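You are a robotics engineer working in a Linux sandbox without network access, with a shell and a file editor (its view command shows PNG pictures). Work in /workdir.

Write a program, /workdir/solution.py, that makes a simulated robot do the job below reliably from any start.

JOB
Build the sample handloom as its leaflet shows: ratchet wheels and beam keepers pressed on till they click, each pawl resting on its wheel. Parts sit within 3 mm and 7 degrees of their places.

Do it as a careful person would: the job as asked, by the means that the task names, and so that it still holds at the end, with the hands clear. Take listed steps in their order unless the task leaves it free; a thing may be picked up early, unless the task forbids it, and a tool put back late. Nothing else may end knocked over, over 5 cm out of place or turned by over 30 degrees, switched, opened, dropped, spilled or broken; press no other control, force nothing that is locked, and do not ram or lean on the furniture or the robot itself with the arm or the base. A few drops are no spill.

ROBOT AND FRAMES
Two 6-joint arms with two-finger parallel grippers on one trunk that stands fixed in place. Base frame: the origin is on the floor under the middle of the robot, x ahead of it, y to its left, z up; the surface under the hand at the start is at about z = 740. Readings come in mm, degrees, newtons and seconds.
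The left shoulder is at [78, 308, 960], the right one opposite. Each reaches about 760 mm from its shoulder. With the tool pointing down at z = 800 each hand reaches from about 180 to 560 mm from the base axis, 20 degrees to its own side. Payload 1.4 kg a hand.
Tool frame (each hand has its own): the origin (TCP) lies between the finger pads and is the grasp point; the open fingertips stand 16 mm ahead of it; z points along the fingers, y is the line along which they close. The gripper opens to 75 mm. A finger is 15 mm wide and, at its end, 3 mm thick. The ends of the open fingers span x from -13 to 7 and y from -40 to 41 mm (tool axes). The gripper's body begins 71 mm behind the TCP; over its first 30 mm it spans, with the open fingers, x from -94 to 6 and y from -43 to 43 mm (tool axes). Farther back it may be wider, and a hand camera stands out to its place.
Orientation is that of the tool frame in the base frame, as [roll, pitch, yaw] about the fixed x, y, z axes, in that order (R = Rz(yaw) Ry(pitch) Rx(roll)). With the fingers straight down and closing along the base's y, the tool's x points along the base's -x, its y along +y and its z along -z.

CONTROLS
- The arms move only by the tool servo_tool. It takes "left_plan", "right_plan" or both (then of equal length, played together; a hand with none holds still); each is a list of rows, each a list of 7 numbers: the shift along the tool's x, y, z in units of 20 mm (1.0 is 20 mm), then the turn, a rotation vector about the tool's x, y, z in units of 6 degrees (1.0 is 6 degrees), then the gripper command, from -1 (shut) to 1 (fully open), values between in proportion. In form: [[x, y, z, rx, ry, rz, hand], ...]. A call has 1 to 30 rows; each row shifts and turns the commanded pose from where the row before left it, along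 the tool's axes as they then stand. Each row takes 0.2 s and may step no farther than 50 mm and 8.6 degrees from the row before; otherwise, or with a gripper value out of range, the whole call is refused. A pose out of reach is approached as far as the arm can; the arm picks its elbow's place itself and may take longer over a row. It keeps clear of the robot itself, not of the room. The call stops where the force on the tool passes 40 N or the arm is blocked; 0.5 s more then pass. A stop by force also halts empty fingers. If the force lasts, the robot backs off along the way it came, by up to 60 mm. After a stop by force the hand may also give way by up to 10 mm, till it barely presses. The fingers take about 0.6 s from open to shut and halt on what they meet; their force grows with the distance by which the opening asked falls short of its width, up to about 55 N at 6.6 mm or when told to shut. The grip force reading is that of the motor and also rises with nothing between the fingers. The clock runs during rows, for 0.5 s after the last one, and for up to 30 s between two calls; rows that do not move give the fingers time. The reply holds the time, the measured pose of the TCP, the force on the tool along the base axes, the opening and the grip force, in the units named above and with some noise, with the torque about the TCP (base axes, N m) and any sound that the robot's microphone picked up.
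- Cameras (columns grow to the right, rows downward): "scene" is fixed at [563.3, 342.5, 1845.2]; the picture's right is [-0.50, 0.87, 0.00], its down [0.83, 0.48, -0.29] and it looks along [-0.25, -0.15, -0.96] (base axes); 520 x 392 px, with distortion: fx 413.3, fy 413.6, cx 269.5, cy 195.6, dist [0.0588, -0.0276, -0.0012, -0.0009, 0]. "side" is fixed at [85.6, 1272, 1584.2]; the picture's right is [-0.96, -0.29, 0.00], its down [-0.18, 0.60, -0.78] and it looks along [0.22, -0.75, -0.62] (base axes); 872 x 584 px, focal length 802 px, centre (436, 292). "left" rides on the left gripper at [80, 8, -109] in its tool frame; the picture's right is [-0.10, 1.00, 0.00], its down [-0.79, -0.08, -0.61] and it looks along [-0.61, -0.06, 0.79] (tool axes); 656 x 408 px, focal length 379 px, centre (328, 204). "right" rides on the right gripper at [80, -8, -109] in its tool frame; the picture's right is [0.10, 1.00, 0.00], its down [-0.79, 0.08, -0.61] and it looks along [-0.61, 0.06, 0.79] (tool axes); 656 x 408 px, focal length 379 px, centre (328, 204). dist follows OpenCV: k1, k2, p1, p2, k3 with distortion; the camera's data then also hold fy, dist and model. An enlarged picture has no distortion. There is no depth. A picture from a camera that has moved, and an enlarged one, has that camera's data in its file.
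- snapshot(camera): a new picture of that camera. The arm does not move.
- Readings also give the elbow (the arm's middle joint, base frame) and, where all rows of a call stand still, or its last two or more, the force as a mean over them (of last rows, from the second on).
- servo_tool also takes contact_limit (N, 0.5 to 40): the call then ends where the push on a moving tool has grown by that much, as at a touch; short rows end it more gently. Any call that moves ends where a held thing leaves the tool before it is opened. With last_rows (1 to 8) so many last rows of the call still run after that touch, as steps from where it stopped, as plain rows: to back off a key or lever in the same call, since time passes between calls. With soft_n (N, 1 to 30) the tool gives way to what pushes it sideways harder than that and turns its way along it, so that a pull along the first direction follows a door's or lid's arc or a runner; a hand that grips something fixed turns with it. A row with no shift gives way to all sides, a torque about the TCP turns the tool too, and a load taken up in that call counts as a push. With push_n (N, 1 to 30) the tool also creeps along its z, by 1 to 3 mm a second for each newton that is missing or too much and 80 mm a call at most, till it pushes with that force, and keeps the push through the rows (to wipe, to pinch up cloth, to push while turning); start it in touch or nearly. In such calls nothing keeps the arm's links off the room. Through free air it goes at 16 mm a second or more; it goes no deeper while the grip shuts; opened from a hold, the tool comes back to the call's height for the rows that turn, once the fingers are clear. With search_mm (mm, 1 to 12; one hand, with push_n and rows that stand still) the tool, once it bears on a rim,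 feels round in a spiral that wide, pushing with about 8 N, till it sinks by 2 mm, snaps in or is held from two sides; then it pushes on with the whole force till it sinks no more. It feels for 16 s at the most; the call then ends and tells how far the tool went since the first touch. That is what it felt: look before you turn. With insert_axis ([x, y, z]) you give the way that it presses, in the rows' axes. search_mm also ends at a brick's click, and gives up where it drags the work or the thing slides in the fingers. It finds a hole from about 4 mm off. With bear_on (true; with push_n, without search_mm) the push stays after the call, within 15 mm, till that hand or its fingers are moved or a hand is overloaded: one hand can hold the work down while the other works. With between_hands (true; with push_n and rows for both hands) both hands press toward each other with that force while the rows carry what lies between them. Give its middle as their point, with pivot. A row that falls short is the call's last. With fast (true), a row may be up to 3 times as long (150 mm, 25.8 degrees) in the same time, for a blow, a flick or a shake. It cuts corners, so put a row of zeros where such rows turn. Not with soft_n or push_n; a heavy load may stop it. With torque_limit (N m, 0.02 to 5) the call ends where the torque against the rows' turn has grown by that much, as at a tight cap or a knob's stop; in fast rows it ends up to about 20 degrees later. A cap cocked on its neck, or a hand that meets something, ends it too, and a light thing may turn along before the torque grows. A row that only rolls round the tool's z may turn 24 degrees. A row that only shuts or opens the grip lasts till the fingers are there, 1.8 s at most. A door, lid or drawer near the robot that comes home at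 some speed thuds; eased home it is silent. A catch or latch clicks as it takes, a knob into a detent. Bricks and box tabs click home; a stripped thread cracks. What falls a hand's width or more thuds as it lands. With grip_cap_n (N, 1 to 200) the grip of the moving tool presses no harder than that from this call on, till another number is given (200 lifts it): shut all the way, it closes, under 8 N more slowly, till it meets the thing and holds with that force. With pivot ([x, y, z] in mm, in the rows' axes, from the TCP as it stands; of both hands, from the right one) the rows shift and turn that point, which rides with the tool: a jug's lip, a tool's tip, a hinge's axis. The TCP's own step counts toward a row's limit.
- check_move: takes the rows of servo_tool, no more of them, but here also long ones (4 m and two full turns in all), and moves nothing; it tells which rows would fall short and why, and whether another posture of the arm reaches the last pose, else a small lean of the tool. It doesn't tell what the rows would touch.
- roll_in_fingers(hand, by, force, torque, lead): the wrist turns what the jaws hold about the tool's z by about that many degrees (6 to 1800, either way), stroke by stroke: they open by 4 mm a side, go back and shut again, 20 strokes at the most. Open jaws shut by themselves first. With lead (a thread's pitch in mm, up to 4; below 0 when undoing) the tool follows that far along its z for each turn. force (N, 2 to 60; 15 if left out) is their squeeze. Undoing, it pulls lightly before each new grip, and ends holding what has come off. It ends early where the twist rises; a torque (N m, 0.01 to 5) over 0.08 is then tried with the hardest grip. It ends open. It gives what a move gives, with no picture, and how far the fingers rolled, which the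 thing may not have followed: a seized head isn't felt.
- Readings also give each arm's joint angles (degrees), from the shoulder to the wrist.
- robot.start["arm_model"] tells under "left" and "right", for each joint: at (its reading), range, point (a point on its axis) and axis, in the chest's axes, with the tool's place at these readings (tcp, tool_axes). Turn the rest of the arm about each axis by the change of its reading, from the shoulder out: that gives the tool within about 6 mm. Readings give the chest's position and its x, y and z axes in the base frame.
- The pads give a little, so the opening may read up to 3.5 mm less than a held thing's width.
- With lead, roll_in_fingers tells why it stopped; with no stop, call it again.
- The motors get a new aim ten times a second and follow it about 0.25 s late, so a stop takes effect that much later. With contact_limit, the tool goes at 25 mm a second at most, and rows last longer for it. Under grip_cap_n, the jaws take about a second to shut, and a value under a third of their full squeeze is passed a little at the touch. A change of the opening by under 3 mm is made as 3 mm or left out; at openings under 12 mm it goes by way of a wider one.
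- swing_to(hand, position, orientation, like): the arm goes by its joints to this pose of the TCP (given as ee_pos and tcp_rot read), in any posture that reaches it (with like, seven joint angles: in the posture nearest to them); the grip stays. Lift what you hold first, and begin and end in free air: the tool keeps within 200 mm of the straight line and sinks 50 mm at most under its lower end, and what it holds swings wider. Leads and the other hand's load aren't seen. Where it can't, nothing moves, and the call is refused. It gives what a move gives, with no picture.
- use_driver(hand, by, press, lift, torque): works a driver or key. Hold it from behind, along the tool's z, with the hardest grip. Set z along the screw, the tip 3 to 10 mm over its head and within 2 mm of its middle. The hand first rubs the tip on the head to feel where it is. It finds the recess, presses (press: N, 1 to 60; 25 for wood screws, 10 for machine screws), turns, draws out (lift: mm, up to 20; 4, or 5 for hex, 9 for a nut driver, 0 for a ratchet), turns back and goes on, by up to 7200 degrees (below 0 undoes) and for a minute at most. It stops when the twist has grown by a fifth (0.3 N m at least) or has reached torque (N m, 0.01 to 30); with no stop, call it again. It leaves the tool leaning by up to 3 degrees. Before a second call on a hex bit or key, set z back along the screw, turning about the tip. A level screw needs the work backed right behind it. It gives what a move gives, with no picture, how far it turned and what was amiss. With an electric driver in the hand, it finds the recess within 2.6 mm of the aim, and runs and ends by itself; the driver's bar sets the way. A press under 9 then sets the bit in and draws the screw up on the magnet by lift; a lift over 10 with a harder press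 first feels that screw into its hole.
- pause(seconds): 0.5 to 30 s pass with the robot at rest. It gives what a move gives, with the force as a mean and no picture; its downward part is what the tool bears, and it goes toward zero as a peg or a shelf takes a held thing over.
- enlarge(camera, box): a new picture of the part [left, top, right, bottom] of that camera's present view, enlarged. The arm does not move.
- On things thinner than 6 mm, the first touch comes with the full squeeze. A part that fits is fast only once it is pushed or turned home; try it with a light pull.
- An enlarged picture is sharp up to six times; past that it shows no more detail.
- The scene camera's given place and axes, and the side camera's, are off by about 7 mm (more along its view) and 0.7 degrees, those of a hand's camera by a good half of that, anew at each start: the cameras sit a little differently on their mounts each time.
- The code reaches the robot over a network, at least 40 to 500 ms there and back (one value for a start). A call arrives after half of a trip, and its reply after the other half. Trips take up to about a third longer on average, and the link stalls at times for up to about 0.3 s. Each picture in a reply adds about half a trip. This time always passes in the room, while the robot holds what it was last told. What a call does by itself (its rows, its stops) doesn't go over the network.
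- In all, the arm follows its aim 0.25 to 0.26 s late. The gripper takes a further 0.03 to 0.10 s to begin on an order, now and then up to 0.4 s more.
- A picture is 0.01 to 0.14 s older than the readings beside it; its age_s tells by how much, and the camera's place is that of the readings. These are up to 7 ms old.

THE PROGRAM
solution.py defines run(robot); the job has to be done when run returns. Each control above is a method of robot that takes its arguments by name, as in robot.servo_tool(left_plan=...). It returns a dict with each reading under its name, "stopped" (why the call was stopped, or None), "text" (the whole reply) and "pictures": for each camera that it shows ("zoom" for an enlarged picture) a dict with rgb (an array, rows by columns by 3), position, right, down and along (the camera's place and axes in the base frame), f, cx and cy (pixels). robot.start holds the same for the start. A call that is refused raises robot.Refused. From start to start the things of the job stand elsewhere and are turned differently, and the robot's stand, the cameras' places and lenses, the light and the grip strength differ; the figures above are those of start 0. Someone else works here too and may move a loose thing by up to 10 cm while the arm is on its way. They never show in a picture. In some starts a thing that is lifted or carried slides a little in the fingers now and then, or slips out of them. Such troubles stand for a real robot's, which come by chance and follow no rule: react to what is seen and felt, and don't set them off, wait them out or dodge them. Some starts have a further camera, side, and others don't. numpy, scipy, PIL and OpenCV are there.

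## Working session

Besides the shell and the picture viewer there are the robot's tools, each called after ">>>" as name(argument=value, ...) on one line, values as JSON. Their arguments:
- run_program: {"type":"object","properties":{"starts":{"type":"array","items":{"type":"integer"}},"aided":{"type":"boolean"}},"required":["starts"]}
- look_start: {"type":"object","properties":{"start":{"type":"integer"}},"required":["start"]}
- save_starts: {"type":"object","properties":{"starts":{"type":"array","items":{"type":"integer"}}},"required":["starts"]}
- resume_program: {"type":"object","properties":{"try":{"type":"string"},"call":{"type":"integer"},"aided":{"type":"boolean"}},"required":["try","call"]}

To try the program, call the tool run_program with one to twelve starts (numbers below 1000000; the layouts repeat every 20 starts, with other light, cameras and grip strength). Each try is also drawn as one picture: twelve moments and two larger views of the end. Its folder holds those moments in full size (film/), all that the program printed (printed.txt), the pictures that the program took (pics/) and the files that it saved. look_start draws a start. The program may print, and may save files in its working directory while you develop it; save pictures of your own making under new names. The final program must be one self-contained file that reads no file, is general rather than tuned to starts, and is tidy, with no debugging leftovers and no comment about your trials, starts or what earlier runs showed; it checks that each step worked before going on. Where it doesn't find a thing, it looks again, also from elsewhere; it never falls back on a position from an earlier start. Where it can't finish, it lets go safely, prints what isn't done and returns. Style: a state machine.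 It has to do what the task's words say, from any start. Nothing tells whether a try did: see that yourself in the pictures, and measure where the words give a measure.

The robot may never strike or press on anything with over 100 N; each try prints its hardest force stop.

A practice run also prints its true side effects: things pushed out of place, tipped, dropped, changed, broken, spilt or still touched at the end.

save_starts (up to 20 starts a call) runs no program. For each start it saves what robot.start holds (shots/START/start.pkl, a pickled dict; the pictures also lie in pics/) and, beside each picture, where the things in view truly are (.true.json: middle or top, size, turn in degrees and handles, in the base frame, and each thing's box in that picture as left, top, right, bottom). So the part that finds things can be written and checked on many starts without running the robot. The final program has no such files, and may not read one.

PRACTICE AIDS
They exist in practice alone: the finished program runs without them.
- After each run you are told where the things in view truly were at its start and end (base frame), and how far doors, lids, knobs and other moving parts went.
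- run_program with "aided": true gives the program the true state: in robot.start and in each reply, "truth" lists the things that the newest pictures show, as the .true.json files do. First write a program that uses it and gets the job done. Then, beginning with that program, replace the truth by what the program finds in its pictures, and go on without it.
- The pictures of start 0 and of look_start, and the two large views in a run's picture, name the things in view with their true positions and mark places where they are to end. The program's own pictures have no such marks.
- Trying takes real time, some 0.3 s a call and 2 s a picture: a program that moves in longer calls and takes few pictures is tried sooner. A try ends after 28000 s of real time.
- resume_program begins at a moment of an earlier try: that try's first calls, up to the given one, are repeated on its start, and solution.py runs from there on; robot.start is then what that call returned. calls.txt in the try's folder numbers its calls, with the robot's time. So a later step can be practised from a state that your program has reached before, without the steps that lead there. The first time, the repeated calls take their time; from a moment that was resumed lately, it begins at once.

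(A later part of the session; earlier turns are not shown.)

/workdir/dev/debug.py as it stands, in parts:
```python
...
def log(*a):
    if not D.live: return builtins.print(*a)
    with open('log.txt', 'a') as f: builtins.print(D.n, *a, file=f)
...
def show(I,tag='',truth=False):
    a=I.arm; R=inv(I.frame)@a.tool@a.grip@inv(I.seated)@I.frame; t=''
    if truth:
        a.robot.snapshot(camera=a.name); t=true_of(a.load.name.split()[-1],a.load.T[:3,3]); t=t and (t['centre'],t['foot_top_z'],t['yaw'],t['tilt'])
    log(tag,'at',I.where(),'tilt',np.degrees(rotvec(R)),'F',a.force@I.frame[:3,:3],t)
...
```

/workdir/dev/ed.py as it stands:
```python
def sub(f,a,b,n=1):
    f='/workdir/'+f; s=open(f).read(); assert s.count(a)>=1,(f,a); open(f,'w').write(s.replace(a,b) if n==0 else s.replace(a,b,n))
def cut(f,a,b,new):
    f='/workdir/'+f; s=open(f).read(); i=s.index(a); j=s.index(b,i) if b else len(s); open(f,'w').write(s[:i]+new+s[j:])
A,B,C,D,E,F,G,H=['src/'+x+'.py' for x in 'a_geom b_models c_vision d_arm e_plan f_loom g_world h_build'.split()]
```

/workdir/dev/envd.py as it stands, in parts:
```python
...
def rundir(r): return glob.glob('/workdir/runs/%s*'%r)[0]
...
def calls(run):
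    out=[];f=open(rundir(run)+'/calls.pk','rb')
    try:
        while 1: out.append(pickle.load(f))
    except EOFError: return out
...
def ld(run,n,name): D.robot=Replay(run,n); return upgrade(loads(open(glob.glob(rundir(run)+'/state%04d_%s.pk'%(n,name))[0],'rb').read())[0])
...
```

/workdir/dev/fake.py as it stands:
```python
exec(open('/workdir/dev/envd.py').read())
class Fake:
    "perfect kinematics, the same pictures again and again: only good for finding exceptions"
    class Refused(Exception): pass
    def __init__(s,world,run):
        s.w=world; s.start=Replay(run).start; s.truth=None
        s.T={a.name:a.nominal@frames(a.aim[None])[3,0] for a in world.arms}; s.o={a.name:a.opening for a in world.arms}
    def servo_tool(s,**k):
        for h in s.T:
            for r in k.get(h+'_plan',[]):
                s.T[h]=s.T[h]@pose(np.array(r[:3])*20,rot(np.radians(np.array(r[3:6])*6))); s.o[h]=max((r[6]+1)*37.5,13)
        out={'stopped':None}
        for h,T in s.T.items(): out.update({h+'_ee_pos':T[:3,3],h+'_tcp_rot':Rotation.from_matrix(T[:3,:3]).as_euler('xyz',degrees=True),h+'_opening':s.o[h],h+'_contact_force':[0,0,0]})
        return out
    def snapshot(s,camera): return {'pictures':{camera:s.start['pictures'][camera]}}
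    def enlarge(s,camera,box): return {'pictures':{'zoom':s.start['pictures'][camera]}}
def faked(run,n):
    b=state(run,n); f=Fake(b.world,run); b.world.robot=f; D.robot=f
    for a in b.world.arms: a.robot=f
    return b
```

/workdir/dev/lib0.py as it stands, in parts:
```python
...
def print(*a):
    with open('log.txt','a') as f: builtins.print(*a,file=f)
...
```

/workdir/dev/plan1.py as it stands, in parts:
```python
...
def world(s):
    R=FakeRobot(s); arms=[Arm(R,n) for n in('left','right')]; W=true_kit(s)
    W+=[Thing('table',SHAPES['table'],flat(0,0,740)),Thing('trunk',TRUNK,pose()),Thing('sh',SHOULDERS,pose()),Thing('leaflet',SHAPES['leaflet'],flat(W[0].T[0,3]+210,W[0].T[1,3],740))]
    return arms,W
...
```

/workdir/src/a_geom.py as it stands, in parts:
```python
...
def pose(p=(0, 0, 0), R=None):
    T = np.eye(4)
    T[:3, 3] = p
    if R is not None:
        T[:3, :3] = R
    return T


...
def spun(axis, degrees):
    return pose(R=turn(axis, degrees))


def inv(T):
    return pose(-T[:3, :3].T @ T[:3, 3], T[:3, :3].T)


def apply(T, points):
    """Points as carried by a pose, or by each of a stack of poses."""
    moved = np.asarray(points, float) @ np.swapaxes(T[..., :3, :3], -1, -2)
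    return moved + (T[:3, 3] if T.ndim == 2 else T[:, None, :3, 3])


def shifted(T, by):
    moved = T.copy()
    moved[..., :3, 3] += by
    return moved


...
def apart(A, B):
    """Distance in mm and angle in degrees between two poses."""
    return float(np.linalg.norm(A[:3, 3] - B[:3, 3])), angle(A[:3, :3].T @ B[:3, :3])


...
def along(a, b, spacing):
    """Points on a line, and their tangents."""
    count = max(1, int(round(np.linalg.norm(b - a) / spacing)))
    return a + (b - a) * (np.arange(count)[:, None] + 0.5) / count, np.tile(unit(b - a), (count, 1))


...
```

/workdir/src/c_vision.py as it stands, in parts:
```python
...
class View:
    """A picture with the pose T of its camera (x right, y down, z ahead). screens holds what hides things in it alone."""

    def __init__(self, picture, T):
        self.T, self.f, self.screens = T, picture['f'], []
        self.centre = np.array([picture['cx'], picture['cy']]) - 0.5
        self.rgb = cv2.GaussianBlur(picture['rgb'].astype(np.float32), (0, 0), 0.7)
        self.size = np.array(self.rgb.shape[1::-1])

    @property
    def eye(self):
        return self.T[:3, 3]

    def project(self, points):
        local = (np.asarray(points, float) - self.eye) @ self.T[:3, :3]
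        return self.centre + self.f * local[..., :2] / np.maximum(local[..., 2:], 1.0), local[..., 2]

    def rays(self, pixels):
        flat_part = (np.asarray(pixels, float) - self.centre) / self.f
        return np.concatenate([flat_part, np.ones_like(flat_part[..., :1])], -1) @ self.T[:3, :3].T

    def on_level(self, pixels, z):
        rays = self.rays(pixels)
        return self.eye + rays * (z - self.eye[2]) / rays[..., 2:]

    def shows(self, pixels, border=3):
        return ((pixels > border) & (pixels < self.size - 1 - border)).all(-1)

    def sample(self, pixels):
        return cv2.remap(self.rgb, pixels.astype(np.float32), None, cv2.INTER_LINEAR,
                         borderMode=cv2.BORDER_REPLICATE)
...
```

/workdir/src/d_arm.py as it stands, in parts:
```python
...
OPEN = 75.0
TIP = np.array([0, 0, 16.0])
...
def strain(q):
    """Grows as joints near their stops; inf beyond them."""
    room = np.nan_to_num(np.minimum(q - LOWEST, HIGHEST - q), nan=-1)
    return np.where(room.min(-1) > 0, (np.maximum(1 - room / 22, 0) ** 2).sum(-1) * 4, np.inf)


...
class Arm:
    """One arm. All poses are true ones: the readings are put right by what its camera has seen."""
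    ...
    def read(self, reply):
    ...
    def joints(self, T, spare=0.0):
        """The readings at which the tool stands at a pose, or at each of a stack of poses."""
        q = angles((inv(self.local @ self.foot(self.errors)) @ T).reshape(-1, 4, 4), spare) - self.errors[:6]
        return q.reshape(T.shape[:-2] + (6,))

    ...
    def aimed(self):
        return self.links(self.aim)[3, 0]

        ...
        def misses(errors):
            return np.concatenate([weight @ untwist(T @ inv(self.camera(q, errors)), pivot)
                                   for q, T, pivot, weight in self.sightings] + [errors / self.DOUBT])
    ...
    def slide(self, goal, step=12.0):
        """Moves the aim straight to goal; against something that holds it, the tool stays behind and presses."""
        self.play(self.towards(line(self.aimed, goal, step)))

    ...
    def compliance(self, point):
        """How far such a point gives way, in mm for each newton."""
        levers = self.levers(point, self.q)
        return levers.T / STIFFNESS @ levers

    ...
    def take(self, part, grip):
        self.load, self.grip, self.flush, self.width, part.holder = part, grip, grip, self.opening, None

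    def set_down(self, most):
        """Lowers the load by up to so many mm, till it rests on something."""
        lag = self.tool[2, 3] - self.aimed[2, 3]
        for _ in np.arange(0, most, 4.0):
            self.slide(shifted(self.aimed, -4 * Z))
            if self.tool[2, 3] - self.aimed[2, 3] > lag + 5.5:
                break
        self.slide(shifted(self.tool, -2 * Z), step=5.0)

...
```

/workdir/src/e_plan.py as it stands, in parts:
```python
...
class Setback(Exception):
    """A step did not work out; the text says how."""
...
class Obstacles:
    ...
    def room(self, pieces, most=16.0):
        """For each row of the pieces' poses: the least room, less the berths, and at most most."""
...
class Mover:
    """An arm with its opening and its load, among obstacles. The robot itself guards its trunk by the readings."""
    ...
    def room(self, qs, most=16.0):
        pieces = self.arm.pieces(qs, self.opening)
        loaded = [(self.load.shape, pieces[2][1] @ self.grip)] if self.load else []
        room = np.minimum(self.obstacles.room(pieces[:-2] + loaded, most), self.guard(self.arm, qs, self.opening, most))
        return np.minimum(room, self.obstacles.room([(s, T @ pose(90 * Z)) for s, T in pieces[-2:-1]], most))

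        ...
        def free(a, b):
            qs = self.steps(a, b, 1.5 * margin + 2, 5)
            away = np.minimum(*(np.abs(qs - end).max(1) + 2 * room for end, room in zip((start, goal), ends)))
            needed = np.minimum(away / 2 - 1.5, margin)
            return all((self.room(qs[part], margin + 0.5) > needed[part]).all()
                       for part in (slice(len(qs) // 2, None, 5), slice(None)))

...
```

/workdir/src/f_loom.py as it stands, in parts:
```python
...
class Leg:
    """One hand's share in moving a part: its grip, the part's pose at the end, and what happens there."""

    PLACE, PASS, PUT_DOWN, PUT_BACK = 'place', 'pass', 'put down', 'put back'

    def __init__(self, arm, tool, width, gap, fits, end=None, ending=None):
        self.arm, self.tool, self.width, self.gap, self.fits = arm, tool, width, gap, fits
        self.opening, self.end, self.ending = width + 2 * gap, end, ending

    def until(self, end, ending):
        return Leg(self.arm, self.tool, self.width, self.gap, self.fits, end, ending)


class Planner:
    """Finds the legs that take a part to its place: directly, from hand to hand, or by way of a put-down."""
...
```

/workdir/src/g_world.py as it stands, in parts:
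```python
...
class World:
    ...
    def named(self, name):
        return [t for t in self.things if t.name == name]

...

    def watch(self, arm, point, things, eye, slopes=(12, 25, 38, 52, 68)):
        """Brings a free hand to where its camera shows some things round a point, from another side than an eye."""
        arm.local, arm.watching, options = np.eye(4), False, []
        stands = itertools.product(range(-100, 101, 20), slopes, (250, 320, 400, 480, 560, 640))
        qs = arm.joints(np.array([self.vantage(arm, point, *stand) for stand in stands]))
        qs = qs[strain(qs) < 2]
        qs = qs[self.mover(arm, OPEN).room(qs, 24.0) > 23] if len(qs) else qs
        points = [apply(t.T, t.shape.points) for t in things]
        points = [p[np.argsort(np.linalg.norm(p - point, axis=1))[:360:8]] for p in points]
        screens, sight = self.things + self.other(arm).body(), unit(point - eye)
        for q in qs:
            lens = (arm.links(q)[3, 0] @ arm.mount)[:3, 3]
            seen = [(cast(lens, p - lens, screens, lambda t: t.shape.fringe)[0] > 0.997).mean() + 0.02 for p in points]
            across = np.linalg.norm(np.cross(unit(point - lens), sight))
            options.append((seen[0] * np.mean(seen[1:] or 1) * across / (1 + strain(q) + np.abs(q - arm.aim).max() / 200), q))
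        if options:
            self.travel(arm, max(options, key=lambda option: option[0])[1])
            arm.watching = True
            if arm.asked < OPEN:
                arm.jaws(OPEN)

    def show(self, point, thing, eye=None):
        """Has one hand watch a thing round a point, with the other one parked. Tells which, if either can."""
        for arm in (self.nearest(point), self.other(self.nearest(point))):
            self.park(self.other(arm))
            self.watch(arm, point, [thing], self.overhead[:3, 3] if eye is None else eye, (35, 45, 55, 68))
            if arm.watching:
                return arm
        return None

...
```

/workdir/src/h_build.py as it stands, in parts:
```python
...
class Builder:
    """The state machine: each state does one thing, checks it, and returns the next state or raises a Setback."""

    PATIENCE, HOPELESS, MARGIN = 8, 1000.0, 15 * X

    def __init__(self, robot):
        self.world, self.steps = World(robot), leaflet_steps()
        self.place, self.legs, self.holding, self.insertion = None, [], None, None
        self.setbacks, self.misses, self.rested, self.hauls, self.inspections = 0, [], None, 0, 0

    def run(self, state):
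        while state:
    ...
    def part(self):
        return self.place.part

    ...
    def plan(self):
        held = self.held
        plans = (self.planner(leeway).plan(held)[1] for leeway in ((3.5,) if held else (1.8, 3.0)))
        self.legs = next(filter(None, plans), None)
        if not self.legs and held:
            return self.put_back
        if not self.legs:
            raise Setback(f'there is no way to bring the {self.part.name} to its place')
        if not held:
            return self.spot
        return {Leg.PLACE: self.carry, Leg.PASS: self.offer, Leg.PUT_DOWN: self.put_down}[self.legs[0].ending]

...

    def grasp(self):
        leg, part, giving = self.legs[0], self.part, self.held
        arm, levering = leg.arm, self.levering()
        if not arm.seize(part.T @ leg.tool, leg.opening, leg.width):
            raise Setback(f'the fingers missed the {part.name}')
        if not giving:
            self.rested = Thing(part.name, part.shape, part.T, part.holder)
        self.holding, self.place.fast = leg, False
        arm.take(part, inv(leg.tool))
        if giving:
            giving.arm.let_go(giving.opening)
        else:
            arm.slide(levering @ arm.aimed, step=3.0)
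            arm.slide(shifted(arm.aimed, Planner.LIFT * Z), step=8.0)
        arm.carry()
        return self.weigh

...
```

```bash
cd /workdir && cat src/b_models.py | sed -n 60,142p; cat > dev/t.py <<'E'
exec(open('/workdir/dev/envd.py').read())
np.set_printoptions(precision=2)
import glob
for r in ('051_start98','051_start78'):
    fs=sorted(glob.glob(rundir(r)+'/state*_grasp.pk'))
    for f in fs:
        n=int(os.path.basename(f)[5:9]); b=ld(r,n,'grasp')
        if b.part.name!='keeper': continue
        tray=b.world.named('fittings tray')[0]; T=inv(tray.T)@b.part.T; l=b.legs[0]
        print(r,n,T[:3,3],'X',T[:3,0],'Y',T[:3,1],'Z',T[:3,2],l.arm.name,l.width,'tool z',(T@l.tool)[:3,2],'y',(T@l.tool)[:3,1], 'tip',apply(l.tool,TIP))
E
python3 dev/t.py
```

```text
    body = Solid([turn(Z, 22.5 * k) @ (21, 0, z) for k in range(16) for z in (-6.9, 6.9)], METAL, seen=False)
    face = Solid([turn(Z, 45 * k) @ (16, 0, z) for k in range(8) for z in (-7, 7)], GREY, seen=False)
    lines = [(a + z * Z, b + z * Z) for a, b in zip(rim, rim[1:] + rim[:1]) for z in (-7, 7)]
    return Shape([body, face], mirrored(lambda s: ((0, 0, 7 * s), Z, 4.6)), lines, spacing=1.5)


def pawl_shape():
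    """The origin is the middle of the hole; x runs to the tip."""
    shank = Solid([(x, s * y, z) for x, y in ((4, 7.5), (52, 4.8), (54.7, 0)) for s in (-1, 1) for z in (-5, 5)], RED)
    return Shape([rod(ORIGIN, Z, (-5, 5), 9, RED), shank], holes=mirrored(lambda s: ((0, 0, 5 * s), Z, 4.3)), spacing=1.5)


def keeper_shape():
    """With its rounded edges it looks a quarter of a mm smaller all round than it is."""
    return Shape([box((-14.75, 14.75), (-7.25, 7.25), (0.25, 11.75), BROWN),
                  box((-5.75, 5.75), (-5.75, 5.75), (-16.75, 0.25), BROWN)], spacing=1.0)


def tray_solids(ys):
    rim = (5.5, 15.5)
    return ([box((-160, 160), ys, (0, 5.5), TAN), box((-160, 160), (ys[0], ys[0] + 5), rim, TAN),
             box((-160, 160), (ys[1] - 5, ys[1]), rim, TAN)]
            + mirrored(lambda s: box((s * 155, s * 160), (ys[0] + 5, ys[1] - 5), rim, TAN)))


def frame_tray_shape():
    solids = tray_solids((-250, 30))
    for s in (-1, 1):
        solids += [box((s * 37, s * 53), ys, (5.5, 23), TAN)
                   for ys in ((-201, -191.5), (-180.5, -149.5), (-138.5, -107.5), (-96.5, -50.5), (-37.5, -6.5), (6.5, 15))]
        solids += [box((s * 105.5, s * 139), (-229, -191), (5.5, 27), TAN)]
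    return Shape(solids, spacing=3)


def fittings_tray_shape():
    solids = tray_solids((-128, 152)) + [box((-125, 125), (-111.3, -85), (5.5, 26.7), TAN)]
    for ys, top in (((30, 40.8), 35.3), ((40.8, 55.2), 25.3), ((55.2, 104.8), 35.3), ((104.8, 119.2), 25.3), ((119.2, 130), 35.3)):
        solids += mirrored(lambda s: box((s * 81, s * 89), ys, (5.5, top), TAN))
    return Shape(solids, spacing=3)


SHAPES = {
    'table': Shape([box((-200, 1200), (-900, 1200), (-30, 0), ANY, seen=False)]),
    'leaflet': Shape([Solid([(x, y, z) for x, z in ((0, 0), (150, 258), (190, 0)) for y in (-210, 210)], WHITE)],
                     spacing=6, berth=12),
    'base': base_shape(),
    'frame tray': frame_tray_shape(),
    'fittings tray': fittings_tray_shape(),
    'plain side': side_shape(False),
    'pinned side': side_shape(True),
    'rail': Shape(comb([-103, -92, -78, 78, 92, 103], 5, [0, 18, 0, 18, 0], [44] * 5, WOOD)),
    'post': Shape([box((-12, 12), (-10, 10), (0, 40), WOOD), box((-12, 12), (-10, 2), (40, 110), WOOD)]
                  + mirrored(lambda s: box((s * 5.6, s * 12), (2, 10), (40, 110), WOOD))),
    'heddle': Shape([box((-61.5, 61.5), (-5, 5), zs, BROWN) for zs in ((0, 12.5), (77.3, 90))]
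                    + mirrored(lambda s: box((s * 52, s * 61.5), (-5, 5), (12.5, 77.3), BROWN))
                    + [box((-55, 55), (-1, 1), (5, 85), METAL, seen=False)]),
    'cloth beam': beam_shape([((-60, 60), 17, WHITE)]),
    'warp beam': beam_shape([((24 * k - 60, 24 * k - 36), 20, (BLUE, CRIMSON)[k % 2]) for k in range(5)]),
    'shuttle': Shape([box((-100, 100), (-10.8, 10.8), (-5, 5), WOOD),
                      Solid([(s * x, t * y, u * z) for x, y, z in ((53.5, 10.8, 6.5), (50.5, 13.5, 6.5), (50.5, 10.8, 9.5))
                             for s in (-1, 1) for t in (-1, 1) for u in (-1, 1)], YELLOW, soft=True)]),
    'wheel': wheel_shape(),
    'pawl': pawl_shape(),
    'keeper': keeper_shape(),
}

# The heights at which parts can rest on the things that hold them.
FLOORS = {'base': 0.0, 'frame tray': 5.5, 'fittings tray': 5.5}

# The gap between the keepers' rack and the rim of their tray, which is a hair narrower than a keeper's stem.
GAP = Shape([box((-130, 130), (-121, -113), (4, 18), ANY)])

# Where the parts are packed, in the frame of their tray.
PACKING = {
    'frame tray': [('plain side', flat(0, 0, 9)), ('pinned side', flat(0, -44, 9)), ('rail', flat(0, -102, 9)),
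                   ('rail', flat(0, -144, 9)), ('heddle', flat(0, -186, 9)),
                   ('post', flat(-122, -210, 9, 90)), ('post', flat(122, -210, 9, 90))],
    'fittings tray': [('cloth beam', flat(0, 112, 32)), ('warp beam', flat(0, 48, 32)), ('shuttle', flat(0, 0, 15.5))]
    + [('wheel', flat(x, -50, 13)) for x in (-115, -45)] + [('pawl', flat(x, -50, 11)) for x in (8, 86)]
    + [('keeper', flat(x, -98, 27)) for x in (-105, -35, 35, 105)],
}


051_start98 848 [-139.46 -112.53   14.94] X [-0.99  0.01 -0.16] Y [ 0.16 -0.01 -0.99] Z [-0.01 -1.    0.01] left 29 tool z [-0.01 -0.01 -1.  ] y [ 0.01  1.   -0.01] tip [-0.  -1.  -2.5]
051_start98 870 [118.76  92.97 269.9 ] X [-0.89 -0.33 -0.3 ] Y [ 0.43 -0.84 -0.34] Z [-0.14 -0.43  0.89] right 15 tool z [ 0.84  0.5  -0.18] y [-0.43  0.84  0.34] tip [11.  0.  4.]
051_start98 976 [-40.16 -97.16  27.13] X [ 1.   -0.    0.02] Y [0.   1.   0.01] Z [-0.02 -0.01  1.  ] left 15 tool z [ 0.02  0.01 -1.  ] y [0.   1.   0.01] tip [0. 0. 5.]
051_start98 1054 [ 33.42 -97.02  27.19] X [ 1.    0.   -0.01] Y [-0.    1.    0.01] Z [ 0.01 -0.01  1.  ] left 15 tool z [ 0.25  0.01 -0.97] y [-0.    1.    0.01] tip [0. 0. 5.]
051_start98 1134 [103.23 -97.16  27.25] X [1.   0.01 0.  ] Y [-0.01  1.    0.01] Z [-0.   -0.01  1.  ] left 15 tool z [ 0.5   0.01 -0.86] y [-0.01  1.    0.01] tip [0. 0. 5.]
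051_start78 933 [-137.63 -112.03   16.01] X [ 0.99 -0.01  0.17] Y [-0.17  0.    0.99] Z [-0.01 -1.    0.  ] left 29 tool z [-0.01 -0.   -1.  ] y [ 0.01  1.   -0.  ] tip [-3.   1.  -2.5]
051_start78 952 [108.64  67.58 244.74] X [0.82 0.53 0.2 ] Y [-0.57  0.73  0.38] Z [ 0.05 -0.43  0.9 ] right 15 tool z [ 0.69  0.67 -0.28] y [-0.57  0.73  0.38] tip [-11.   0.   4.]
051_start78 1034 [-36.85 -96.92  27.08] X [ 1.   -0.01  0.01] Y [0.01 1.   0.01] Z [-0.01 -0.01  1.  ] left 15 tool z [ 0.01  0.01 -1.  ] y [0.01 1.   0.01] tip [0. 0. 5.]
051_start78 1111 [ 32.62 -96.83  27.05] X [ 1.    0.01 -0.  ] Y [-0.01  1.    0.01] Z [ 0.   -0.01  1.  ] left 15 tool z [ 0.26  0.01 -0.97] y [-0.01  1.    0.01] tip [0. 0. 5.]
051_start78 1143 [ 36.23 -98.6   26.71] X [-1.   -0.02  0.02] Y [ 0.02 -1.   -0.01] Z [ 0.02 -0.01  1.  ] left 15 tool z [ 0.24  0.01 -0.97] y [-0.02  1.    0.01] tip [0. 0. 5.]
051_start78 1224 [104.88 -97.54  26.99] X [ 1.   -0.02  0.  ] Y [0.02 1.   0.  ] Z [-0. -0.  1.] left 15 tool z [ 0.5  -0.01 -0.87] y [0.02 1.   0.  ] tip [0. 0. 5.]
```

```bash
cd /workdir && for s in 89 72; do grep -n -E "== put_down" runs/051_start$s/log.txt; done; grep -c "== put_down" runs/05[01]_start*/log.txt | tr '\n' ' '; cat dev/cl.py
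```

```text
346:332 == put_down post clock 487 real 487
777:882 == put_down keeper clock 1303 real 1103
978:1182 == put_down keeper clock 1852 real 1805
1045:1288 == put_down keeper clock 2012 real 1963
928:1092 == put_down keeper clock 1653 real 1471
1001:1202 == put_down keeper clock 1816 real 1635
runs/050_start4/log.txt:4 runs/050_start60/log.txt:3 runs/050_start61/log.txt:3 runs/050_start62/log.txt:2 runs/050_start63/log.txt:0 runs/050_start69/log.txt:4 runs/050_start72/log.txt:1 runs/050_start73/log.txt:3 runs/050_start74/log.txt:2 runs/050_start77/log.txt:3 runs/050_start78/log.txt:0 runs/050_start79/log.txt:4 runs/051_start72/log.txt:2 runs/051_start73/log.txt:3 runs/051_start77/log.txt:2 runs/051_start78/log.txt:0 runs/051_start79/log.txt:3 runs/051_start86/log.txt:1 runs/051_start87/log.txt:0 runs/051_start89/log.txt:4 runs/051_start95/log.txt:1 runs/051_start96/log.txt:3 runs/051_start98/log.txt:1 runs/051_start99/log.txt:3 exec(open('/workdir/dev/envd.py').read())
def mv(run,a,b):
    J={j[0]:j for j in stream(run,'joints.pk')}
    for c in calls(run):
        if a<=c[0]<=b:
            h='left' if 'left_plan' in c[2] else 'right'
            r=c[3]; p=c[2].get(h+'_plan')
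            if p: print('  ',c[0],h,len(p),'open',r[h+'_opening'],r[h+'_ee_pos'],r[h+'_contact_force'],r.get('heard') or '', *((J[c[0]][2][-1],J[c[0]][3]-J[c[0]][2][-1]) if c[0] in J else ()),r.get('stopped') or '')
if __name__=='__main__': mv(sys.argv[1],int(sys.argv[2]),int(sys.argv[3]))
```

```bash
cd /workdir && cat > dev/t.py <<'E'
exec(open('/workdir/dev/envd.py').read())
import glob,re
for d in sorted(glob.glob('/workdir/runs/05[01]_start*')):
    r=os.path.basename(d)
    fs=sorted(glob.glob(d+'/state*.pk'),key=lambda f:(os.path.basename(f)[:9],os.path.getmtime(f)))
    L=open(d+'/log.txt').read()
    for f,g in zip(fs,fs[1:]):
        if f.endswith('put_down.pk'):
            n=int(os.path.basename(f)[5:9]); m=int(os.path.basename(g)[5:9])
            b=ld(r,n,'put_down'); c=ld(r,m,os.path.basename(g)[10:-3])
            e=b.legs[0].end; T=c.part.T; mid=b.part.shape.middle
            nxt=[l for l in L.split('\n') if 'SETBACK' in l and m<=int(l.split()[0])<m+25]
            print(r[2:],n,b.part.name,b.legs[0].ending,b.legs[0].arm.name[0],'up',e[2,:3],'d',apply(T,mid)-apply(e,mid),'%.0f'%apart(T,e)[1],[x[12:45] for x in nxt])
E
python3 dev/t.py | sed 's/_start/ /; s/put down//'
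```

```text
0 4 288 post  l up [0. 0. 1.] d [ 1.1  0.2 -0.6] 0 []
0 4 858 keeper  r up [0. 0. 1.] d [ 0.7 -0.5 -0.4] 0 []
0 4 1221 keeper  r up [0. 0. 1.] d [-0.6  0.1 -0.8] 0 ['ACK the keeper is not where it wa']
0 4 1353 keeper  r up [0. 0. 1.] d [ 0.4  0.3 -2.3] 0 []
0 60 297 post  l up [0. 0. 1.] d [ 0.   0.9 -0.1] 0 []
0 60 901 keeper  r up [0. 0. 1.] d [ 0.2  0.4 -1. ] 0 []
0 60 1164 keeper  r up [0. 0. 1.] d [ 0.6  0.3 -1.2] 0 []
0 61 338 post  l up [0. 0. 1.] d [ 1.5 -0.4 -0.5] 1 []
0 61 859 keeper  r up [0. 0. 1.] d [ 0.6  0.  -1.1] 0 []
0 61 1133 keeper  r up [0. 0. 1.] d [ 0.1  0.2 -2.5] 0 []
0 62 249 post  l up [0. 0. 1.] d [ 0.5  0.6 -0.6] 0 []
0 62 1118 keeper  r up [0. 0. 1.] d [ 0.5  0.3 -2.8] 0 []
0 69 207 post  l up [0. 0. 1.] d [0.5 0.9 0.7] 0 []
0 69 771 keeper  r up [0. 0. 1.] d [ 0.4  1.4 -0.9] 0 []
0 69 995 keeper  r up [0. 0. 1.] d [ 1.9  0.4 -0.8] 0 []
0 69 1103 keeper  r up [0. 0. 1.] d [ 0.9 -1.1 -2.7] 0 []
0 72 1531 keeper  r up [0. 0. 1.] d [-0.9  0.5 -2.7] 0 []
0 73 250 post  l up [0. 0. 1.] d [ 2.4 -0.4 -0.1] 0 []
0 73 763 keeper  r up [0. 0. 1.] d [ 0.5  1.4 -0.7] 0 []
0 73 949 keeper  r up [0. 0. 1.] d [ 1.2  1.5 -1.1] 0 []
0 74 1110 keeper  r up [0. 0. 1.] d [ 0.8  1.6 -1. ] 1 []
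0 74 1217 keeper  r up [0. 0. 1.] d [ 0.4  0.4 -3.3] 0 []
0 77 2352 cloth beam put back l up [0. 0. 1.] d [-1.5 -3.1 19.3] 2 ['ACK the left arm was stopped: sto']
0 77 3448 keeper  r up [0. 0. 1.] d [-1.2 -0.2 -6.1] 0 []
0 77 3613 keeper  r up [0. 0. 1.] d [ 1.1  0.8 -1.6] 0 []
0 79 231 post  l up [0. 0. 1.] d [-1.6  0.2  0.1] 0 []
0 79 822 keeper  r up [0. 0. 1.] d [ 2.4  1.3 -1.4] 0 []
0 79 1055 keeper  r up [0. 0. 1.] d [ 1.2  1.9 -2.5] 0 []
0 79 1230 keeper put back r up [-0.  1.  0.] d [ 0.3 -0.1  3.6] 0 ['ACK the keeper is not where it wa']
1 72 1092 keeper  r up [0. 0. 1.] d [ 0.8  0.1 -3.7] 0 []
1 72 1202 keeper  r up [0. 0. 1.] d [ 0.8  1.  12.1] 1 ['ACK the fingers missed the keeper']
1 73 350 post  l up [0. 0. 1.] d [1.1 0.3 0.3] 0 []
1 73 877 keeper  r up [0. 0. 1.] d [0.4 0.9 2.7] 0 []
1 73 1054 keeper  r up [0. 0. 1.] d [1.6 1.1 2.4] 0 []
1 77 829 keeper  r up [0. 0. 1.] d [ 1.1 -0.2 -0.6] 0 []
1 77 1005 keeper  r up [0. 0. 1.] d [-0.2  1.1  1.2] 0 []
1 79 255 post  l up [0. 0. 1.] d [-0.  -0.4  0.6] 0 []
1 79 887 keeper  r up [0. 0. 1.] d [ 0.6  2.4 -0. ] 1 []
1 79 1096 keeper  r up [0. 0. 1.] d [0.4 1.2 1.7] 0 []
1 86 257 post  l up [0. 0. 1.] d [1.  1.6 1.7] 1 []
1 89 332 post  l up [0. 0. 1.] d [1.4 1.3 0.6] 0 []
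1 89 882 keeper  r up [0. 0. 1.] d [-0.1 -0.1 14.8] 1 ['CK the fingers missed the keeper']
1 89 1182 keeper  r up [0. 0. 1.] d [-0.4  1.3  0.9] 0 []
1 89 1288 keeper  r up [0. 0. 1.] d [2.1 1.4 0.5] 1 []
1 95 280 post  l up [0. 0. 1.] d [ 2.1 -0.7  3.8] 1 []
1 96 243 pinned side  l up [0. 0. 1.] d [2.4 0.7 0.7] 0 []
1 96 1203 keeper  r up [0. 0. 1.] d [3.4 3.4 3.6] 1 []
1 96 1386 keeper  r up [0. 0. 1.] d [ 0.4 -0.7  0.3] 0 []
1 98 1280 pawl put back r up [-0. -0.  1.] d [4.9 1.5 8.7] 1 []
1 99 297 post  l up [0. 0. 1.] d [-0.2  0.3  0.5] 0 []
1 99 781 keeper  r up [0. 0. 1.] d [0.5 3.1 0.9] 1 []
1 99 971 keeper  r up [0. 0. 1.] d [ 0.3  0.5 -0. ] 0 []
```

```bash
cd /workdir && python3 dev/cl.py 051_start89 882 900 | cut -c1-200; python3 dev/cl.py 051_start72 1202 1220 | cut -c1-200;  python3 dev/cl.py 051_start89 1182 1198 | cut -c1-200
```

```text
   883 right 9 open 13.9 [404.6, -41.8, 828.7] [-10.3, -6.8, 0.4]  [37.5 50.5 66.3 62.6  2.  14. ] [-0.2  0.5 -0.6  0.1  0.4 -0.1] 
   885 right 2 open 13.9 [403.5, -41.4, 808.6] [-0.1, 0.3, 2.1]  [37.5 51.2 69.8 58.1  2.3 13.8] [-0.1  0.6 -0.8  0.2  0.1  0. ] 
   886 right 1 open 13.9 [402.3, -42.0, 808.0] [0.6, 0.1, 1.1]  [37.5 51.2 69.8 58.1  2.3 13.8] [-0.   0.5 -0.5  0.2  0.1 -0. ] 
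   887 right 1 open 13.9 [399.9, -43.6, 806.1] [2.0, 1.8, 0.4]  [37.5 51.2 69.8 58.1  2.3 13.8] [-0.   0.5 -0.   0.2  0.2  0.1] 
   888 right 1 open 13.9 [400.1, -42.5, 808.1] [2.6, 2.6, -0.2]  [37.5 51.2 69.8 58.1  2.3 13.8] [ 0.2 -0.1  0.5 -0.4 -0.2 -0. ] 
   889 right 1 open 13.9 [400.2, -42.9, 808.6] [0.5, 0.4, -0.7]  [37.5 51.2 69.8 58.1  2.3 13.8] [ 0.1 -0.1  0.4 -0.1 -0.2 -0.1] 
   890 right 1 open 13.9 [401.9, -41.7, 808.3] [0.8, 0.7, -0.3]  [37.5 51.5 70.2 57.4  2.3 13.8] [ 0.1 -0.4  0.   0.  -0.2 -0.1] 
   891 right 1 open 13.9 [401.7, -42.0, 805.5] [0.7, 1.5, -0.9]  [37.5 51.8 70.5 56.7  2.3 13.8] [ 0.1 -0.8  0.5 -0.2 -0.2 -0.1] 
   892 right 1 open 13.9 [402.4, -41.7, 802.4] [6.5, 4.6, -1.6]  [37.5 52.2 70.9 56.1  2.3 13.8] [ 0.1 -0.8  0.3 -0.1 -0.2 -0.1] 
   893 right 1 open 13.9 [401.1, -42.7, 800.2] [3.9, 2.4, -0.6]  [37.6 51.5 71.3 55.6  2.  13.7] [-0.  -0.4  0.8 -0.4  0.   0. ] 
   894 right 3 open 24.8 [401.0, -42.8, 800.1] [0.3, 0.5, -0.9]  [37.6 51.5 71.3 55.6  2.  13.7] [-0.  -0.4  0.8 -0.4  0.   0. ] 
   895 right 6 open 24.8 [401.1, -43.0, 844.4] [-7.6, -5.4, -1.0]  [37.6 48.3 66.5 63.6  2.  13.7] [-0.  -0.2  0.7 -0.3 -0.   0. ] 
   896 right 25 open 24.8 [32.4, -578.0, 1044.7] [-0.2, -3.5, 3.0]  [-95. -15. 105.  60.   0.   0.] [-1.   0.2 -0.1  0.   0.7  0.8] 
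   897 left 3 open 74.9 [35.8, 577.3, 1045.2] [-0.3, 0.7, -0.6]  [ 95. -15. 105.  60.   0.   0.] [-0.3  0.  -0.1  0.2  0.4 -0.1] 
   898 left 30 open 74.9 [426.0, -18.3, 856.3] [4.4, -3.9, 1.5]  
   899 left 1 open 74.9 [398.2, -51.3, 844.5] [-6.2, 7.5, -0.5]  [-51.4  55.3  54.5  68.3   0.9 -79.2] [-0.  -0.5  0.8 -0.2 -0.2  0.2] 
   1203 right 8 open 14.1 [347.0, 24.5, 830.0] [-0.9, -1.2, -0.4]  [ 46.   51.2  64.6  64.5   1.5 -23.8] [-0.5  1.  -1.1  0.3  0.1  0.3] 
   1205 right 2 open 14.1 [345.4, 26.6, 810.7] [0.2, -0.8, 0.9]  [ 46.4  52.8  66.7  60.7   1.5 -24. ] [-0.5  0.5 -0.6  0.2  0.1  0.2] 
   1206 right 1 open 14.1 [343.0, 27.6, 809.8] [0.4, 0.2, -0.4]  [ 46.4  52.8  66.7  60.7   1.5 -24. ] [-0.2  0.5 -0.4  0.1  0.1  0. ] 
   1207 right 1 open 14.1 [340.2, 27.5, 809.9] [-1.1, -2.7, 0.0]  [ 46.4  52.8  66.7  60.7   1.5 -24. ] [ 0.2  0.5 -0.4  0.5 -0.3  0. ] 
   1208 right 1 open 14.1 [341.3, 27.6, 808.7] [-3.5, -3.3, -0.1]  [ 46.4  52.8  66.7  60.7   1.5 -24. ] [ 0.1  0.4  0.  -0.1 -0.2 -0.1] 
   1209 right 1 open 14.1 [341.7, 27.9, 811.0] [2.0, 1.5, -0.5]  [ 46.4  52.8  66.7  60.7   1.5 -24. ] [ 0.1 -0.1  0.3 -0.3 -0.1 -0. ] 
   1210 right 1 open 14.1 [341.1, 27.3, 807.4] [0.5, 2.0, 0.3]  [ 46.4  53.   67.1  60.1   1.5 -24. ] [ 0.1 -0.3  0.6 -0.4 -0.1 -0. ] 
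   1211 right 1 open 14.1 [342.1, 27.6, 805.8] [0.7, 0.7, 0.9]  [ 46.4  53.4  67.5  59.4   1.5 -24. ] [ 0.  -0.6  0.6 -0.4 -0.2  0. ] 
   1212 right 1 open 14.1 [342.6, 28.0, 803.6] [-7.3, -7.0, 0.6]  [ 46.4  53.7  67.8  58.7   1.5 -24. ] [-0.1 -0.8  0.5 -0.3 -0.  -0.1] 
   1213 right 1 open 14.1 [342.6, 29.1, 801.4] [0.2, 0.2, 1.9]  [ 46.4  54.   68.2  58.    1.5 -24. ] [ 0.  -1.   0.4 -0.2 -0.   0. ] 
   1214 right 1 open 14.1 [342.4, 28.6, 799.9] [1.2, 1.2, -0.7]  [ 46.4  53.2  68.7  57.5   1.5 -24. ] [-0.1 -0.2  0.2 -0.   0.2  0. ] 
   1215 right 3 open 24.8 [342.0, 28.5, 799.5] [0.5, 1.9, -0.1]  [ 46.4  53.2  68.7  57.5   1.5 -24. ] [ 0.  -0.3  0.6 -0.3 -0.  -0.1] 
   1216 right 6 open 24.8 [340.7, 26.2, 844.0] [0.2, -0.4, -0.7]  [ 46.4  49.8  64.4  65.2   1.5 -24. ] [-0.1 -0.5  0.9 -0.4  0.  -0. ] 
   1217 right 27 open 24.8 [34.2, -579.8, 1042.1] [1.1, -1.4, 1.3]  [-95. -15. 105.  60.   0.   0.] [-0.4  0.6  0.1 -0.4  0.3  0.3] 
   1218 left 3 open 75.1 [33.5, 573.4, 1044.5] [0.5, -0.9, -1.4]  [ 95. -15. 105.  60.   0.   0.] [ 0.5 -0.9  0.7  0.2 -0.1 -0.4] 
   1219 left 25 open 75.1 [346.4, 37.6, 842.5] [2.1, -1.1, 2.3]  [-36.9  37.4  87.2  57.3  -1.   59.1] [ 0.2 -0.2 -0.1  0.   0.3 -0. ] 
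   1183 right 9 open 13.9 [398.4, -44.2, 826.1] [-6.6, -6.3, -0.9]  [37.5 50.  68.  61.7  1.9 14.1] [ 0.2 -0.1  0.5 -0.3 -0.  -0.1] 
   1185 right 2 open 13.9 [399.2, -43.8, 805.5] [6.7, 5.7, -1.6]  [37.7 50.8 71.5 56.7  2.2 14. ] [-0.  -0.1  0.2 -0.  -0.1  0.2] 
   1186 right 1 open 13.9 [398.6, -43.2, 802.4] [-0.5, -0.4, 1.0]  [37.7 51.1 71.8 56.   2.2 14. ] [ 0.  -0.2  0.1  0.1  0.   0.2] 
   1187 right 1 open 13.9 [398.8, -43.2, 797.3] [-3.6, -2.8, 1.9]  [37.7 51.5 72.1 55.4  2.2 14. ] [ 0.   0.1 -0.1  0.1  0.   0.2] 
   1188 right 1 open 13.9 [398.5, -42.6, 793.3] [-3.9, -2.8, 2.0]  [37.7 51.8 72.4 54.7  2.2 14. ] [ 0.1  0.1 -0.1  0.2  0.   0.1] 
   1189 right 1 open 13.9 [398.9, -42.8, 789.3] [0.0, -1.0, 0.9]  [37.7 52.2 72.7 54.   2.2 14. ] [ 0.1  0.1 -0.2  0.2  0.   0.1] 
   1190 right 1 open 13.9 [398.4, -43.2, 785.8] [0.2, -0.2, 1.4]  [37.7 52.6 73.  53.4  2.2 14. ] [ 0.1 -0.1  0.   0.2  0.   0.2] 
   1191 right 1 open 13.9 [398.6, -42.1, 782.5] [0.5, -0.9, 1.6]  [37.7 52.9 73.3 52.8  2.2 14. ] [ 0.1 -0.  -0.2  0.3  0.   0.2] 
   1192 right 1 open 13.9 [398.6, -41.9, 782.0] [0.5, -0.9, 3.4]  [37.7 53.3 73.5 52.1  2.2 14. ] [ 0.2 -0.4 -0.3  0.7  0.1  0.2] 
   1193 right 1 open 13.9 [398.6, -41.7, 781.6] [1.2, 0.6, 5.1]  [37.7 53.7 73.7 51.5  2.2 14. ] [ 0.2 -0.8 -0.6  1.3  0.1  0.1] 
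   1194 right 2 open 13.9 [398.7, -41.8, 782.3] [-0.5, -0.6, 1.6]  [37.9 53.1 73.3 52.4  2.2 14.1] [-0.  -0.3 -0.2  0.4  0.   0. ] 
   1195 right 3 open 25.1 [398.1, -42.1, 780.1] [-1.1, -1.6, 0.2]  [37.9 53.1 73.3 52.4  2.2 14.1] [ 0.   0.1 -0.3  0.5 -0.1 -0. ] 
   1196 right 6 open 25.1 [397.1, -43.3, 818.6] [2.7, 1.9, -0.6]  [37.9 49.4 69.5 60.   2.2 14.1] [-0.   0.9 -0.1  0.1 -0.   0. ] 
   1197 right 25 open 25.1 [40.0, -578.8, 1047.5] [0.9, 0.1, -1.7]  [-95. -15. 105.  60.   0.   0.] [ 1.2  0.  -0.5  0.2 -0.6 -0.5] 
   1198 left 3 open 74.9 [35.7, 577.5, 1043.7] [-0.1, -0.5, 0.1]  [ 95. -15. 105.  60.   0.   0.] [-0.2 -0.3  0.5 -0.5  0.3 -0. ] 
```

```bash
cd /workdir && cat > dev/e1.py <<'E'
exec(open('/workdir/dev/ed.py').read())
sub(G,'''    def watch(self, arm, point, things, eye, slopes=(12, 25, 38, 52, 68)):
        """Brings a free hand to where its camera shows some things round a point, from another side than an eye."""''',
'''    def watch(self, arm, point, things, eye, slopes=(12, 25, 38, 52, 68), margin=23.0):
        """Brings a free hand to where its camera shows some things round a point, from another side than an eye."""''')
sub(G,'''        qs = qs[self.mover(arm, OPEN).room(qs, 24.0) > 23] if len(qs) else qs
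''','''        rooms = self.mover(arm, OPEN).room(qs, 24.0) if len(qs) else []
''')
sub(G,'''        for q in qs:
            lens =''','''        for q, room in ((q, room) for q, room in zip(qs, rooms) if room > margin):
            lens =''')
sub(G,'''            options.append((seen[0] * np.mean(seen[1:] or 1) * across / (1 + strain(q) + np.abs(q - arm.aim).max() / 200), q))''',
'''            cost = 1 + strain(q) + np.abs(q - arm.aim).max() / 200 + (24 - room) / 10
            options.append((seen[0] * np.mean(seen[1:] or 1) * across / cost, q))''')
sub(G,"(35, 45, 55, 68))","(35, 45, 55, 68), 12.0)")
sub(D,'''    def set_down(self, most):
        """Lowers the load by up to so many mm, till it rests on something."""
        lag = self.tool[2, 3] - self.aimed[2, 3]
        for _ in np.arange(0, most, 4.0):
            self.slide(shifted(self.aimed, -4 * Z))
            if self.tool[2, 3] - self.aimed[2, 3] > lag + 5.5:
                break
''','''    @property
    def burden(self):
        """The newtons that draw the tool down from its aim."""
        return (self.aimed[2, 3] - self.tool[2, 3]) / self.compliance(self.tool[:3, 3])[2, 2]

    def set_down(self, most):
        """Lowers the load by up to so many mm, till it rests on something. In the first 12, the joints' friction turns round."""
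        self.slide(shifted(self.aimed, -12 * Z), step=4.0)
        lag = self.tool[2, 3] - self.aimed[2, 3]
        for _ in np.arange(12, most, 4.0):
            self.slide(shifted(self.aimed, -4 * Z))
            if self.tool[2, 3] - self.aimed[2, 3] > lag + 5.5:
                break
''')
sub(H,'''            arm.slide(levering @ arm.aimed, step=3.0)
            arm.slide(shifted(arm.aimed, Planner.LIFT * Z), step=8.0)
''','''            arm.slide(levering @ arm.aimed, step=3.0)
            self.lift(arm)
''')
sub(H,'''    def grasp(self):''','''    def lift(self, arm):
        """A keeper that is jammed takes its tray along. It is then rocked under a light pull till it comes free."""
        start, mover = arm.aimed, Mover(arm, [t for t in self.world.things if t is not self.part], arm.opening)
        for axis in (Y, Y, X, Y) if self.part.name == 'keeper' else ():
            arm.slide(shifted(start, 30 * Z), step=8.0)
            if arm.burden < self.JAMMED:
                break
            for degrees in (0, 16, -16, 0):
                tool = shifted(start, 14 * Z) @ pose(TIP) @ spun(axis, degrees) @ pose(-TIP)
                if np.isfinite(strain(arm.joints(tool))) and mover.room([arm.joints(tool)])[0] > -1:
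                    arm.slide(tool, step=4.0)
        arm.slide(shifted(start, Planner.LIFT * Z), step=8.0)

    def grasp(self):''')
sub(H,"PATIENCE, HOPELESS, MARGIN = 8, 1000.0, 15 * X","PATIENCE, HOPELESS, MARGIN, JAMMED = 8, 1000.0, 15 * X, 4.3")
sub(H,'''        if not self.legs:
            raise Setback(f'there is no way''','''        if not self.legs:
            self.misses.append(apply(self.part.T, self.part.shape.middle))
            raise Setback(f'there is no way''')
E
python3 dev/e1.py; grep -n "def line" -A8 src/a_geom.py; cat > dev/t.py <<'E'
exec(open('/workdir/dev/fake.py').read())
import glob
b=faked('051_start98',848); D.quiet=True
Arm.burden=property(lambda s:9)
a=b.legs[0].arm; a.q=a.aim=a.joints(b.part.T@b.legs[0].tool); a.take(b.part,inv(b.legs[0].tool)); a.opening=29
_s=Arm.slide
def sl(s,g,step=12): print('slide',g[:3,3],'%.0f'%apart(g,b.legs[0].arm.aimed)[1]); _s(s,g,step)
Arm.slide=sl
b.lift(a)
a.set_down(36)
b=faked('051_start87',251)
for a in b.world.arms: a.q=a.aim=a.parked
print(b.world.show(np.array([208,490,790.]),b.part))
E
python3 dev/t.py 2>&1 | tail -40
```

```text
86:def line(A, B, step, degrees=3.0):
87-    """Poses on the straight way from A to B, without A."""
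88-    distance, turned = apart(A, B)
89-    count = max(1, math.ceil(distance / step), math.ceil(turned / degrees))
90-    return np.array([between(A, B, (k + 1) / count) for k in range(count)])
91-
92-
93-def heading(T):
94-    return math.degrees(math.atan2(T[1, 0], T[0, 0]))
slide [ 192.4 -136.7  801.9] 0
slide [ 192.4 -136.7  785.9] 0
slide [ 196.8 -136.5  785.2] 16
slide [ 192.4 -136.7  785.9] 16
slide [ 192.4 -136.7  801.9] 0
slide [ 192.4 -136.7  785.9] 0
slide [ 196.8 -136.5  785.2] 16
slide [ 192.4 -136.7  785.9] 16
slide [ 192.4 -136.7  801.9] 0
slide [ 192.4 -136.7  785.9] 0
slide [ 192.2 -132.3  785.2] 16
slide [ 192.4 -136.7  785.9] 16
slide [ 192.4 -136.7  801.9] 0
slide [ 192.4 -136.7  785.9] 0
slide [ 196.8 -136.5  785.2] 16
slide [ 192.4 -136.7  785.9] 16
slide [ 192.4 -136.7  816.9] 0
slide [ 192.4 -136.7  804.9] 0
slide [ 192.4 -136.7  800.9] 0
slide [ 192.4 -136.7  796.9] 0
slide [ 192.4 -136.7  792.9] 0
slide [ 192.4 -136.7  788.9] 0
slide [ 192.4 -136.7  784.9] 0
slide [ 192.4 -136.7  780.9] 0
slide [ 191.3 -136.8  823.7] 0
<__main__.Arm object at 0x7f8ca455f9d0>
```

```bash
cd /workdir && python3 - <<'E'
exec(open('/workdir/dev/ed.py').read())
sub(H,"for degrees in (0, 16, -16, 0):","for degrees in (0, 8, 16, -8, -16, 0):")
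E
ls dev; grep -h STOPPED runs/0[2-5]*/log.txt | sed -E 's/^[0-9]+ +//; s/[0-9.]+/N/g' | cut -c1-150 | sort | uniq -c | sort -rn | head
```

```text
D.json
aims.py
arm0.pkl
arm1.py
arm2.py
cl.py
cols.pkl
debug.py
dims.py
drift.py
e1.py
e2.py
e3.py
e4.py
e5.py
e6.py
ed.py
env.py
envd.py
faces.py
fake.py
fing.py
fnd.py
fv.py
goodviews.pkl
idt.py
ins.sh
kin0.py
kp.py
ks.py
ks.sh
lg.sh
lib0.py
loc.py
m.py
meas.py
mk.py
mv.py
plan1.py
plib.py
pm.py
sum.sh
surv.py
sv.py
t.py
t2.py
tr.py
trayfit.py
trayviews.pk
x1.py
x10.py
x11.py
x2.py
x3.py
x4.py
x5.py
x6.py
x7.py
x8.py
x9.py
xlib.py
zv.py
      7 STOPPED stopped in row N (left hand): the held thing left the tool; the commanded pose is now the measured one
      4 STOPPED stopped in row N (right hand): the arm was blocked; the commanded pose is now the measured one
      3 STOPPED stopped in row N (right hand): the arm was blocked (hand on something outside); the commanded pose is now the measured one
      2 STOPPED stopped in row N (right hand): the held thing left the tool; the commanded pose is now the measured one
      1 STOPPED stopped in row N (left hand): the force on the tool passed its limit at N N (the readings are from after the stop); the commanded pose is now 
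```

```bash
cd /workdir && cat > dev/t.py <<'E'
exec(open('/workdir/dev/envd.py').read())
import glob,re
for d in sorted(glob.glob('/workdir/runs/0[2-5]*_start*')):
    if not os.path.exists(d+'/log.txt'): continue
    L=open(d+'/log.txt').read().split('\n'); r=os.path.basename(d)
    if not any('held thing left' in l for l in L): continue
    C={c[0]:c for c in calls(r)}; st=''
    for l in L:
        if ' == ' in l: st=l.split('==')[1].split('clock')[0]
        if 'STOPPED' in l and 'held thing left' in l:
            n=int(l.split()[0]); c=C[n]; h='left' if 'left hand' in l else 'right'
            p=next(C[k] for k in range(n-1,0,-1) if k in C and h+'_ee_pos' in C[k][3])
            print(r,n,st,l.split('stopped in')[1][:8],'of',len(c[2][h+'_plan']),p[3][h+'_ee_pos'],'->',c[3][h+'_ee_pos'],c[3].get('heard'))
E
python3 dev/t.py; cat dev/x11.py | head -40; ls runs | wc -l; du -sh runs; df -h . | tail -1
```

```text
043_start4 562  carry rail   row 1 ( of 24 [380.6, 517.9, 827.7] -> [383.3, 518.2, 836.2] None
050_start4 732  carry wheel   row 14  of 27 [436.5, -63.6, 994.4] -> [367.8, 21.6, 916.1] thud
051_start78 120  carry pinned side   row 23  of 24 [354.9, 726.9, 889.7] -> [418.3, 310.0, 920.0] None
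051_start78 1120  grasp keeper   row 6 ( of 6 [352.3, -125.3, 790.4] -> [351.4, -123.3, 819.7] None
051_start78 1656  grasp shuttle   row 6 ( of 6 [329.3, -19.6, 773.1] -> [329.6, -19.0, 812.0] None
051_start78 1686  carry shuttle   row 8 ( of 13 [329.8, -16.5, 806.4] -> [375.4, 155.0, 866.4] None
051_start86 1152  grasp pawl   row 6 ( of 6 [356.5, -76.0, 766.4] -> [355.4, -77.6, 806.5] None
051_start87 246  grasp post   row 6 ( of 6 [206.4, 489.3, 863.1] -> [206.6, 487.1, 901.6] None
051_start96 1319  grasp keeper   row 6 ( of 6 [430.3, -231.5, 791.0] -> [428.8, -231.5, 823.6] None
def shot(w, arm, tag):
    p = w.robot.snapshot(camera=arm.name)['pictures'][arm.name]; cv2.imwrite('z_%s.jpg' % tag, p['rgb'][:, :, ::-1])
    log(tag, 'off', arm.tool[:3, 3] - arm.aimed[:3, 3], 'F', arm.force, 'open', arm.opening, [(t['name'][-6:], t['centre'], t['tilt']) for t in D.robot.truth or [] if 'keeper' in t['name'] or 'tray' in t['name']])
def EXPERIMENT(b, name):
    w, leg, part = b.world, b.legs[0], b.part
    arm, tray = leg.arm, w.named('fittings tray')[0]
    log('part in tray', (inv(tray.T) @ part.T).round(2).tolist(), 'tool', leg.tool.round(2).tolist(), arm.q)
    arm.seize(part.T @ leg.tool, leg.opening, leg.width); arm.take(part, inv(leg.tool)); shot(w, arm, 'a')
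    low, start = apply(part.T, (0, 0, -14)), arm.aimed
    axis = tray.T[:3, 1]
    def rocked(a): return twist(np.r_[0, 0, 0, np.radians(a) * axis], low) @ start
    sign = min((-1, 1), key=lambda s: strain(arm.joints(rocked(35 * s))) + cramped(w.mover(arm).guard(arm, [arm.joints(rocked(35 * s))], 20)[0]))
    for a in (12, 24, 35):
        arm.slide(rocked(sign * a), step=5.0); shot(w, arm, 'r%d' % a)
    arm.slide(shifted(arm.aimed, 20 * Z), step=5.0); shot(w, arm, 'u20')
    arm.slide(shifted(arm.aimed, 20 * Z), step=5.0); shot(w, arm, 'u40')
140
9.3G	runs
/dev/vda        252G   12G   71G  14% /
```

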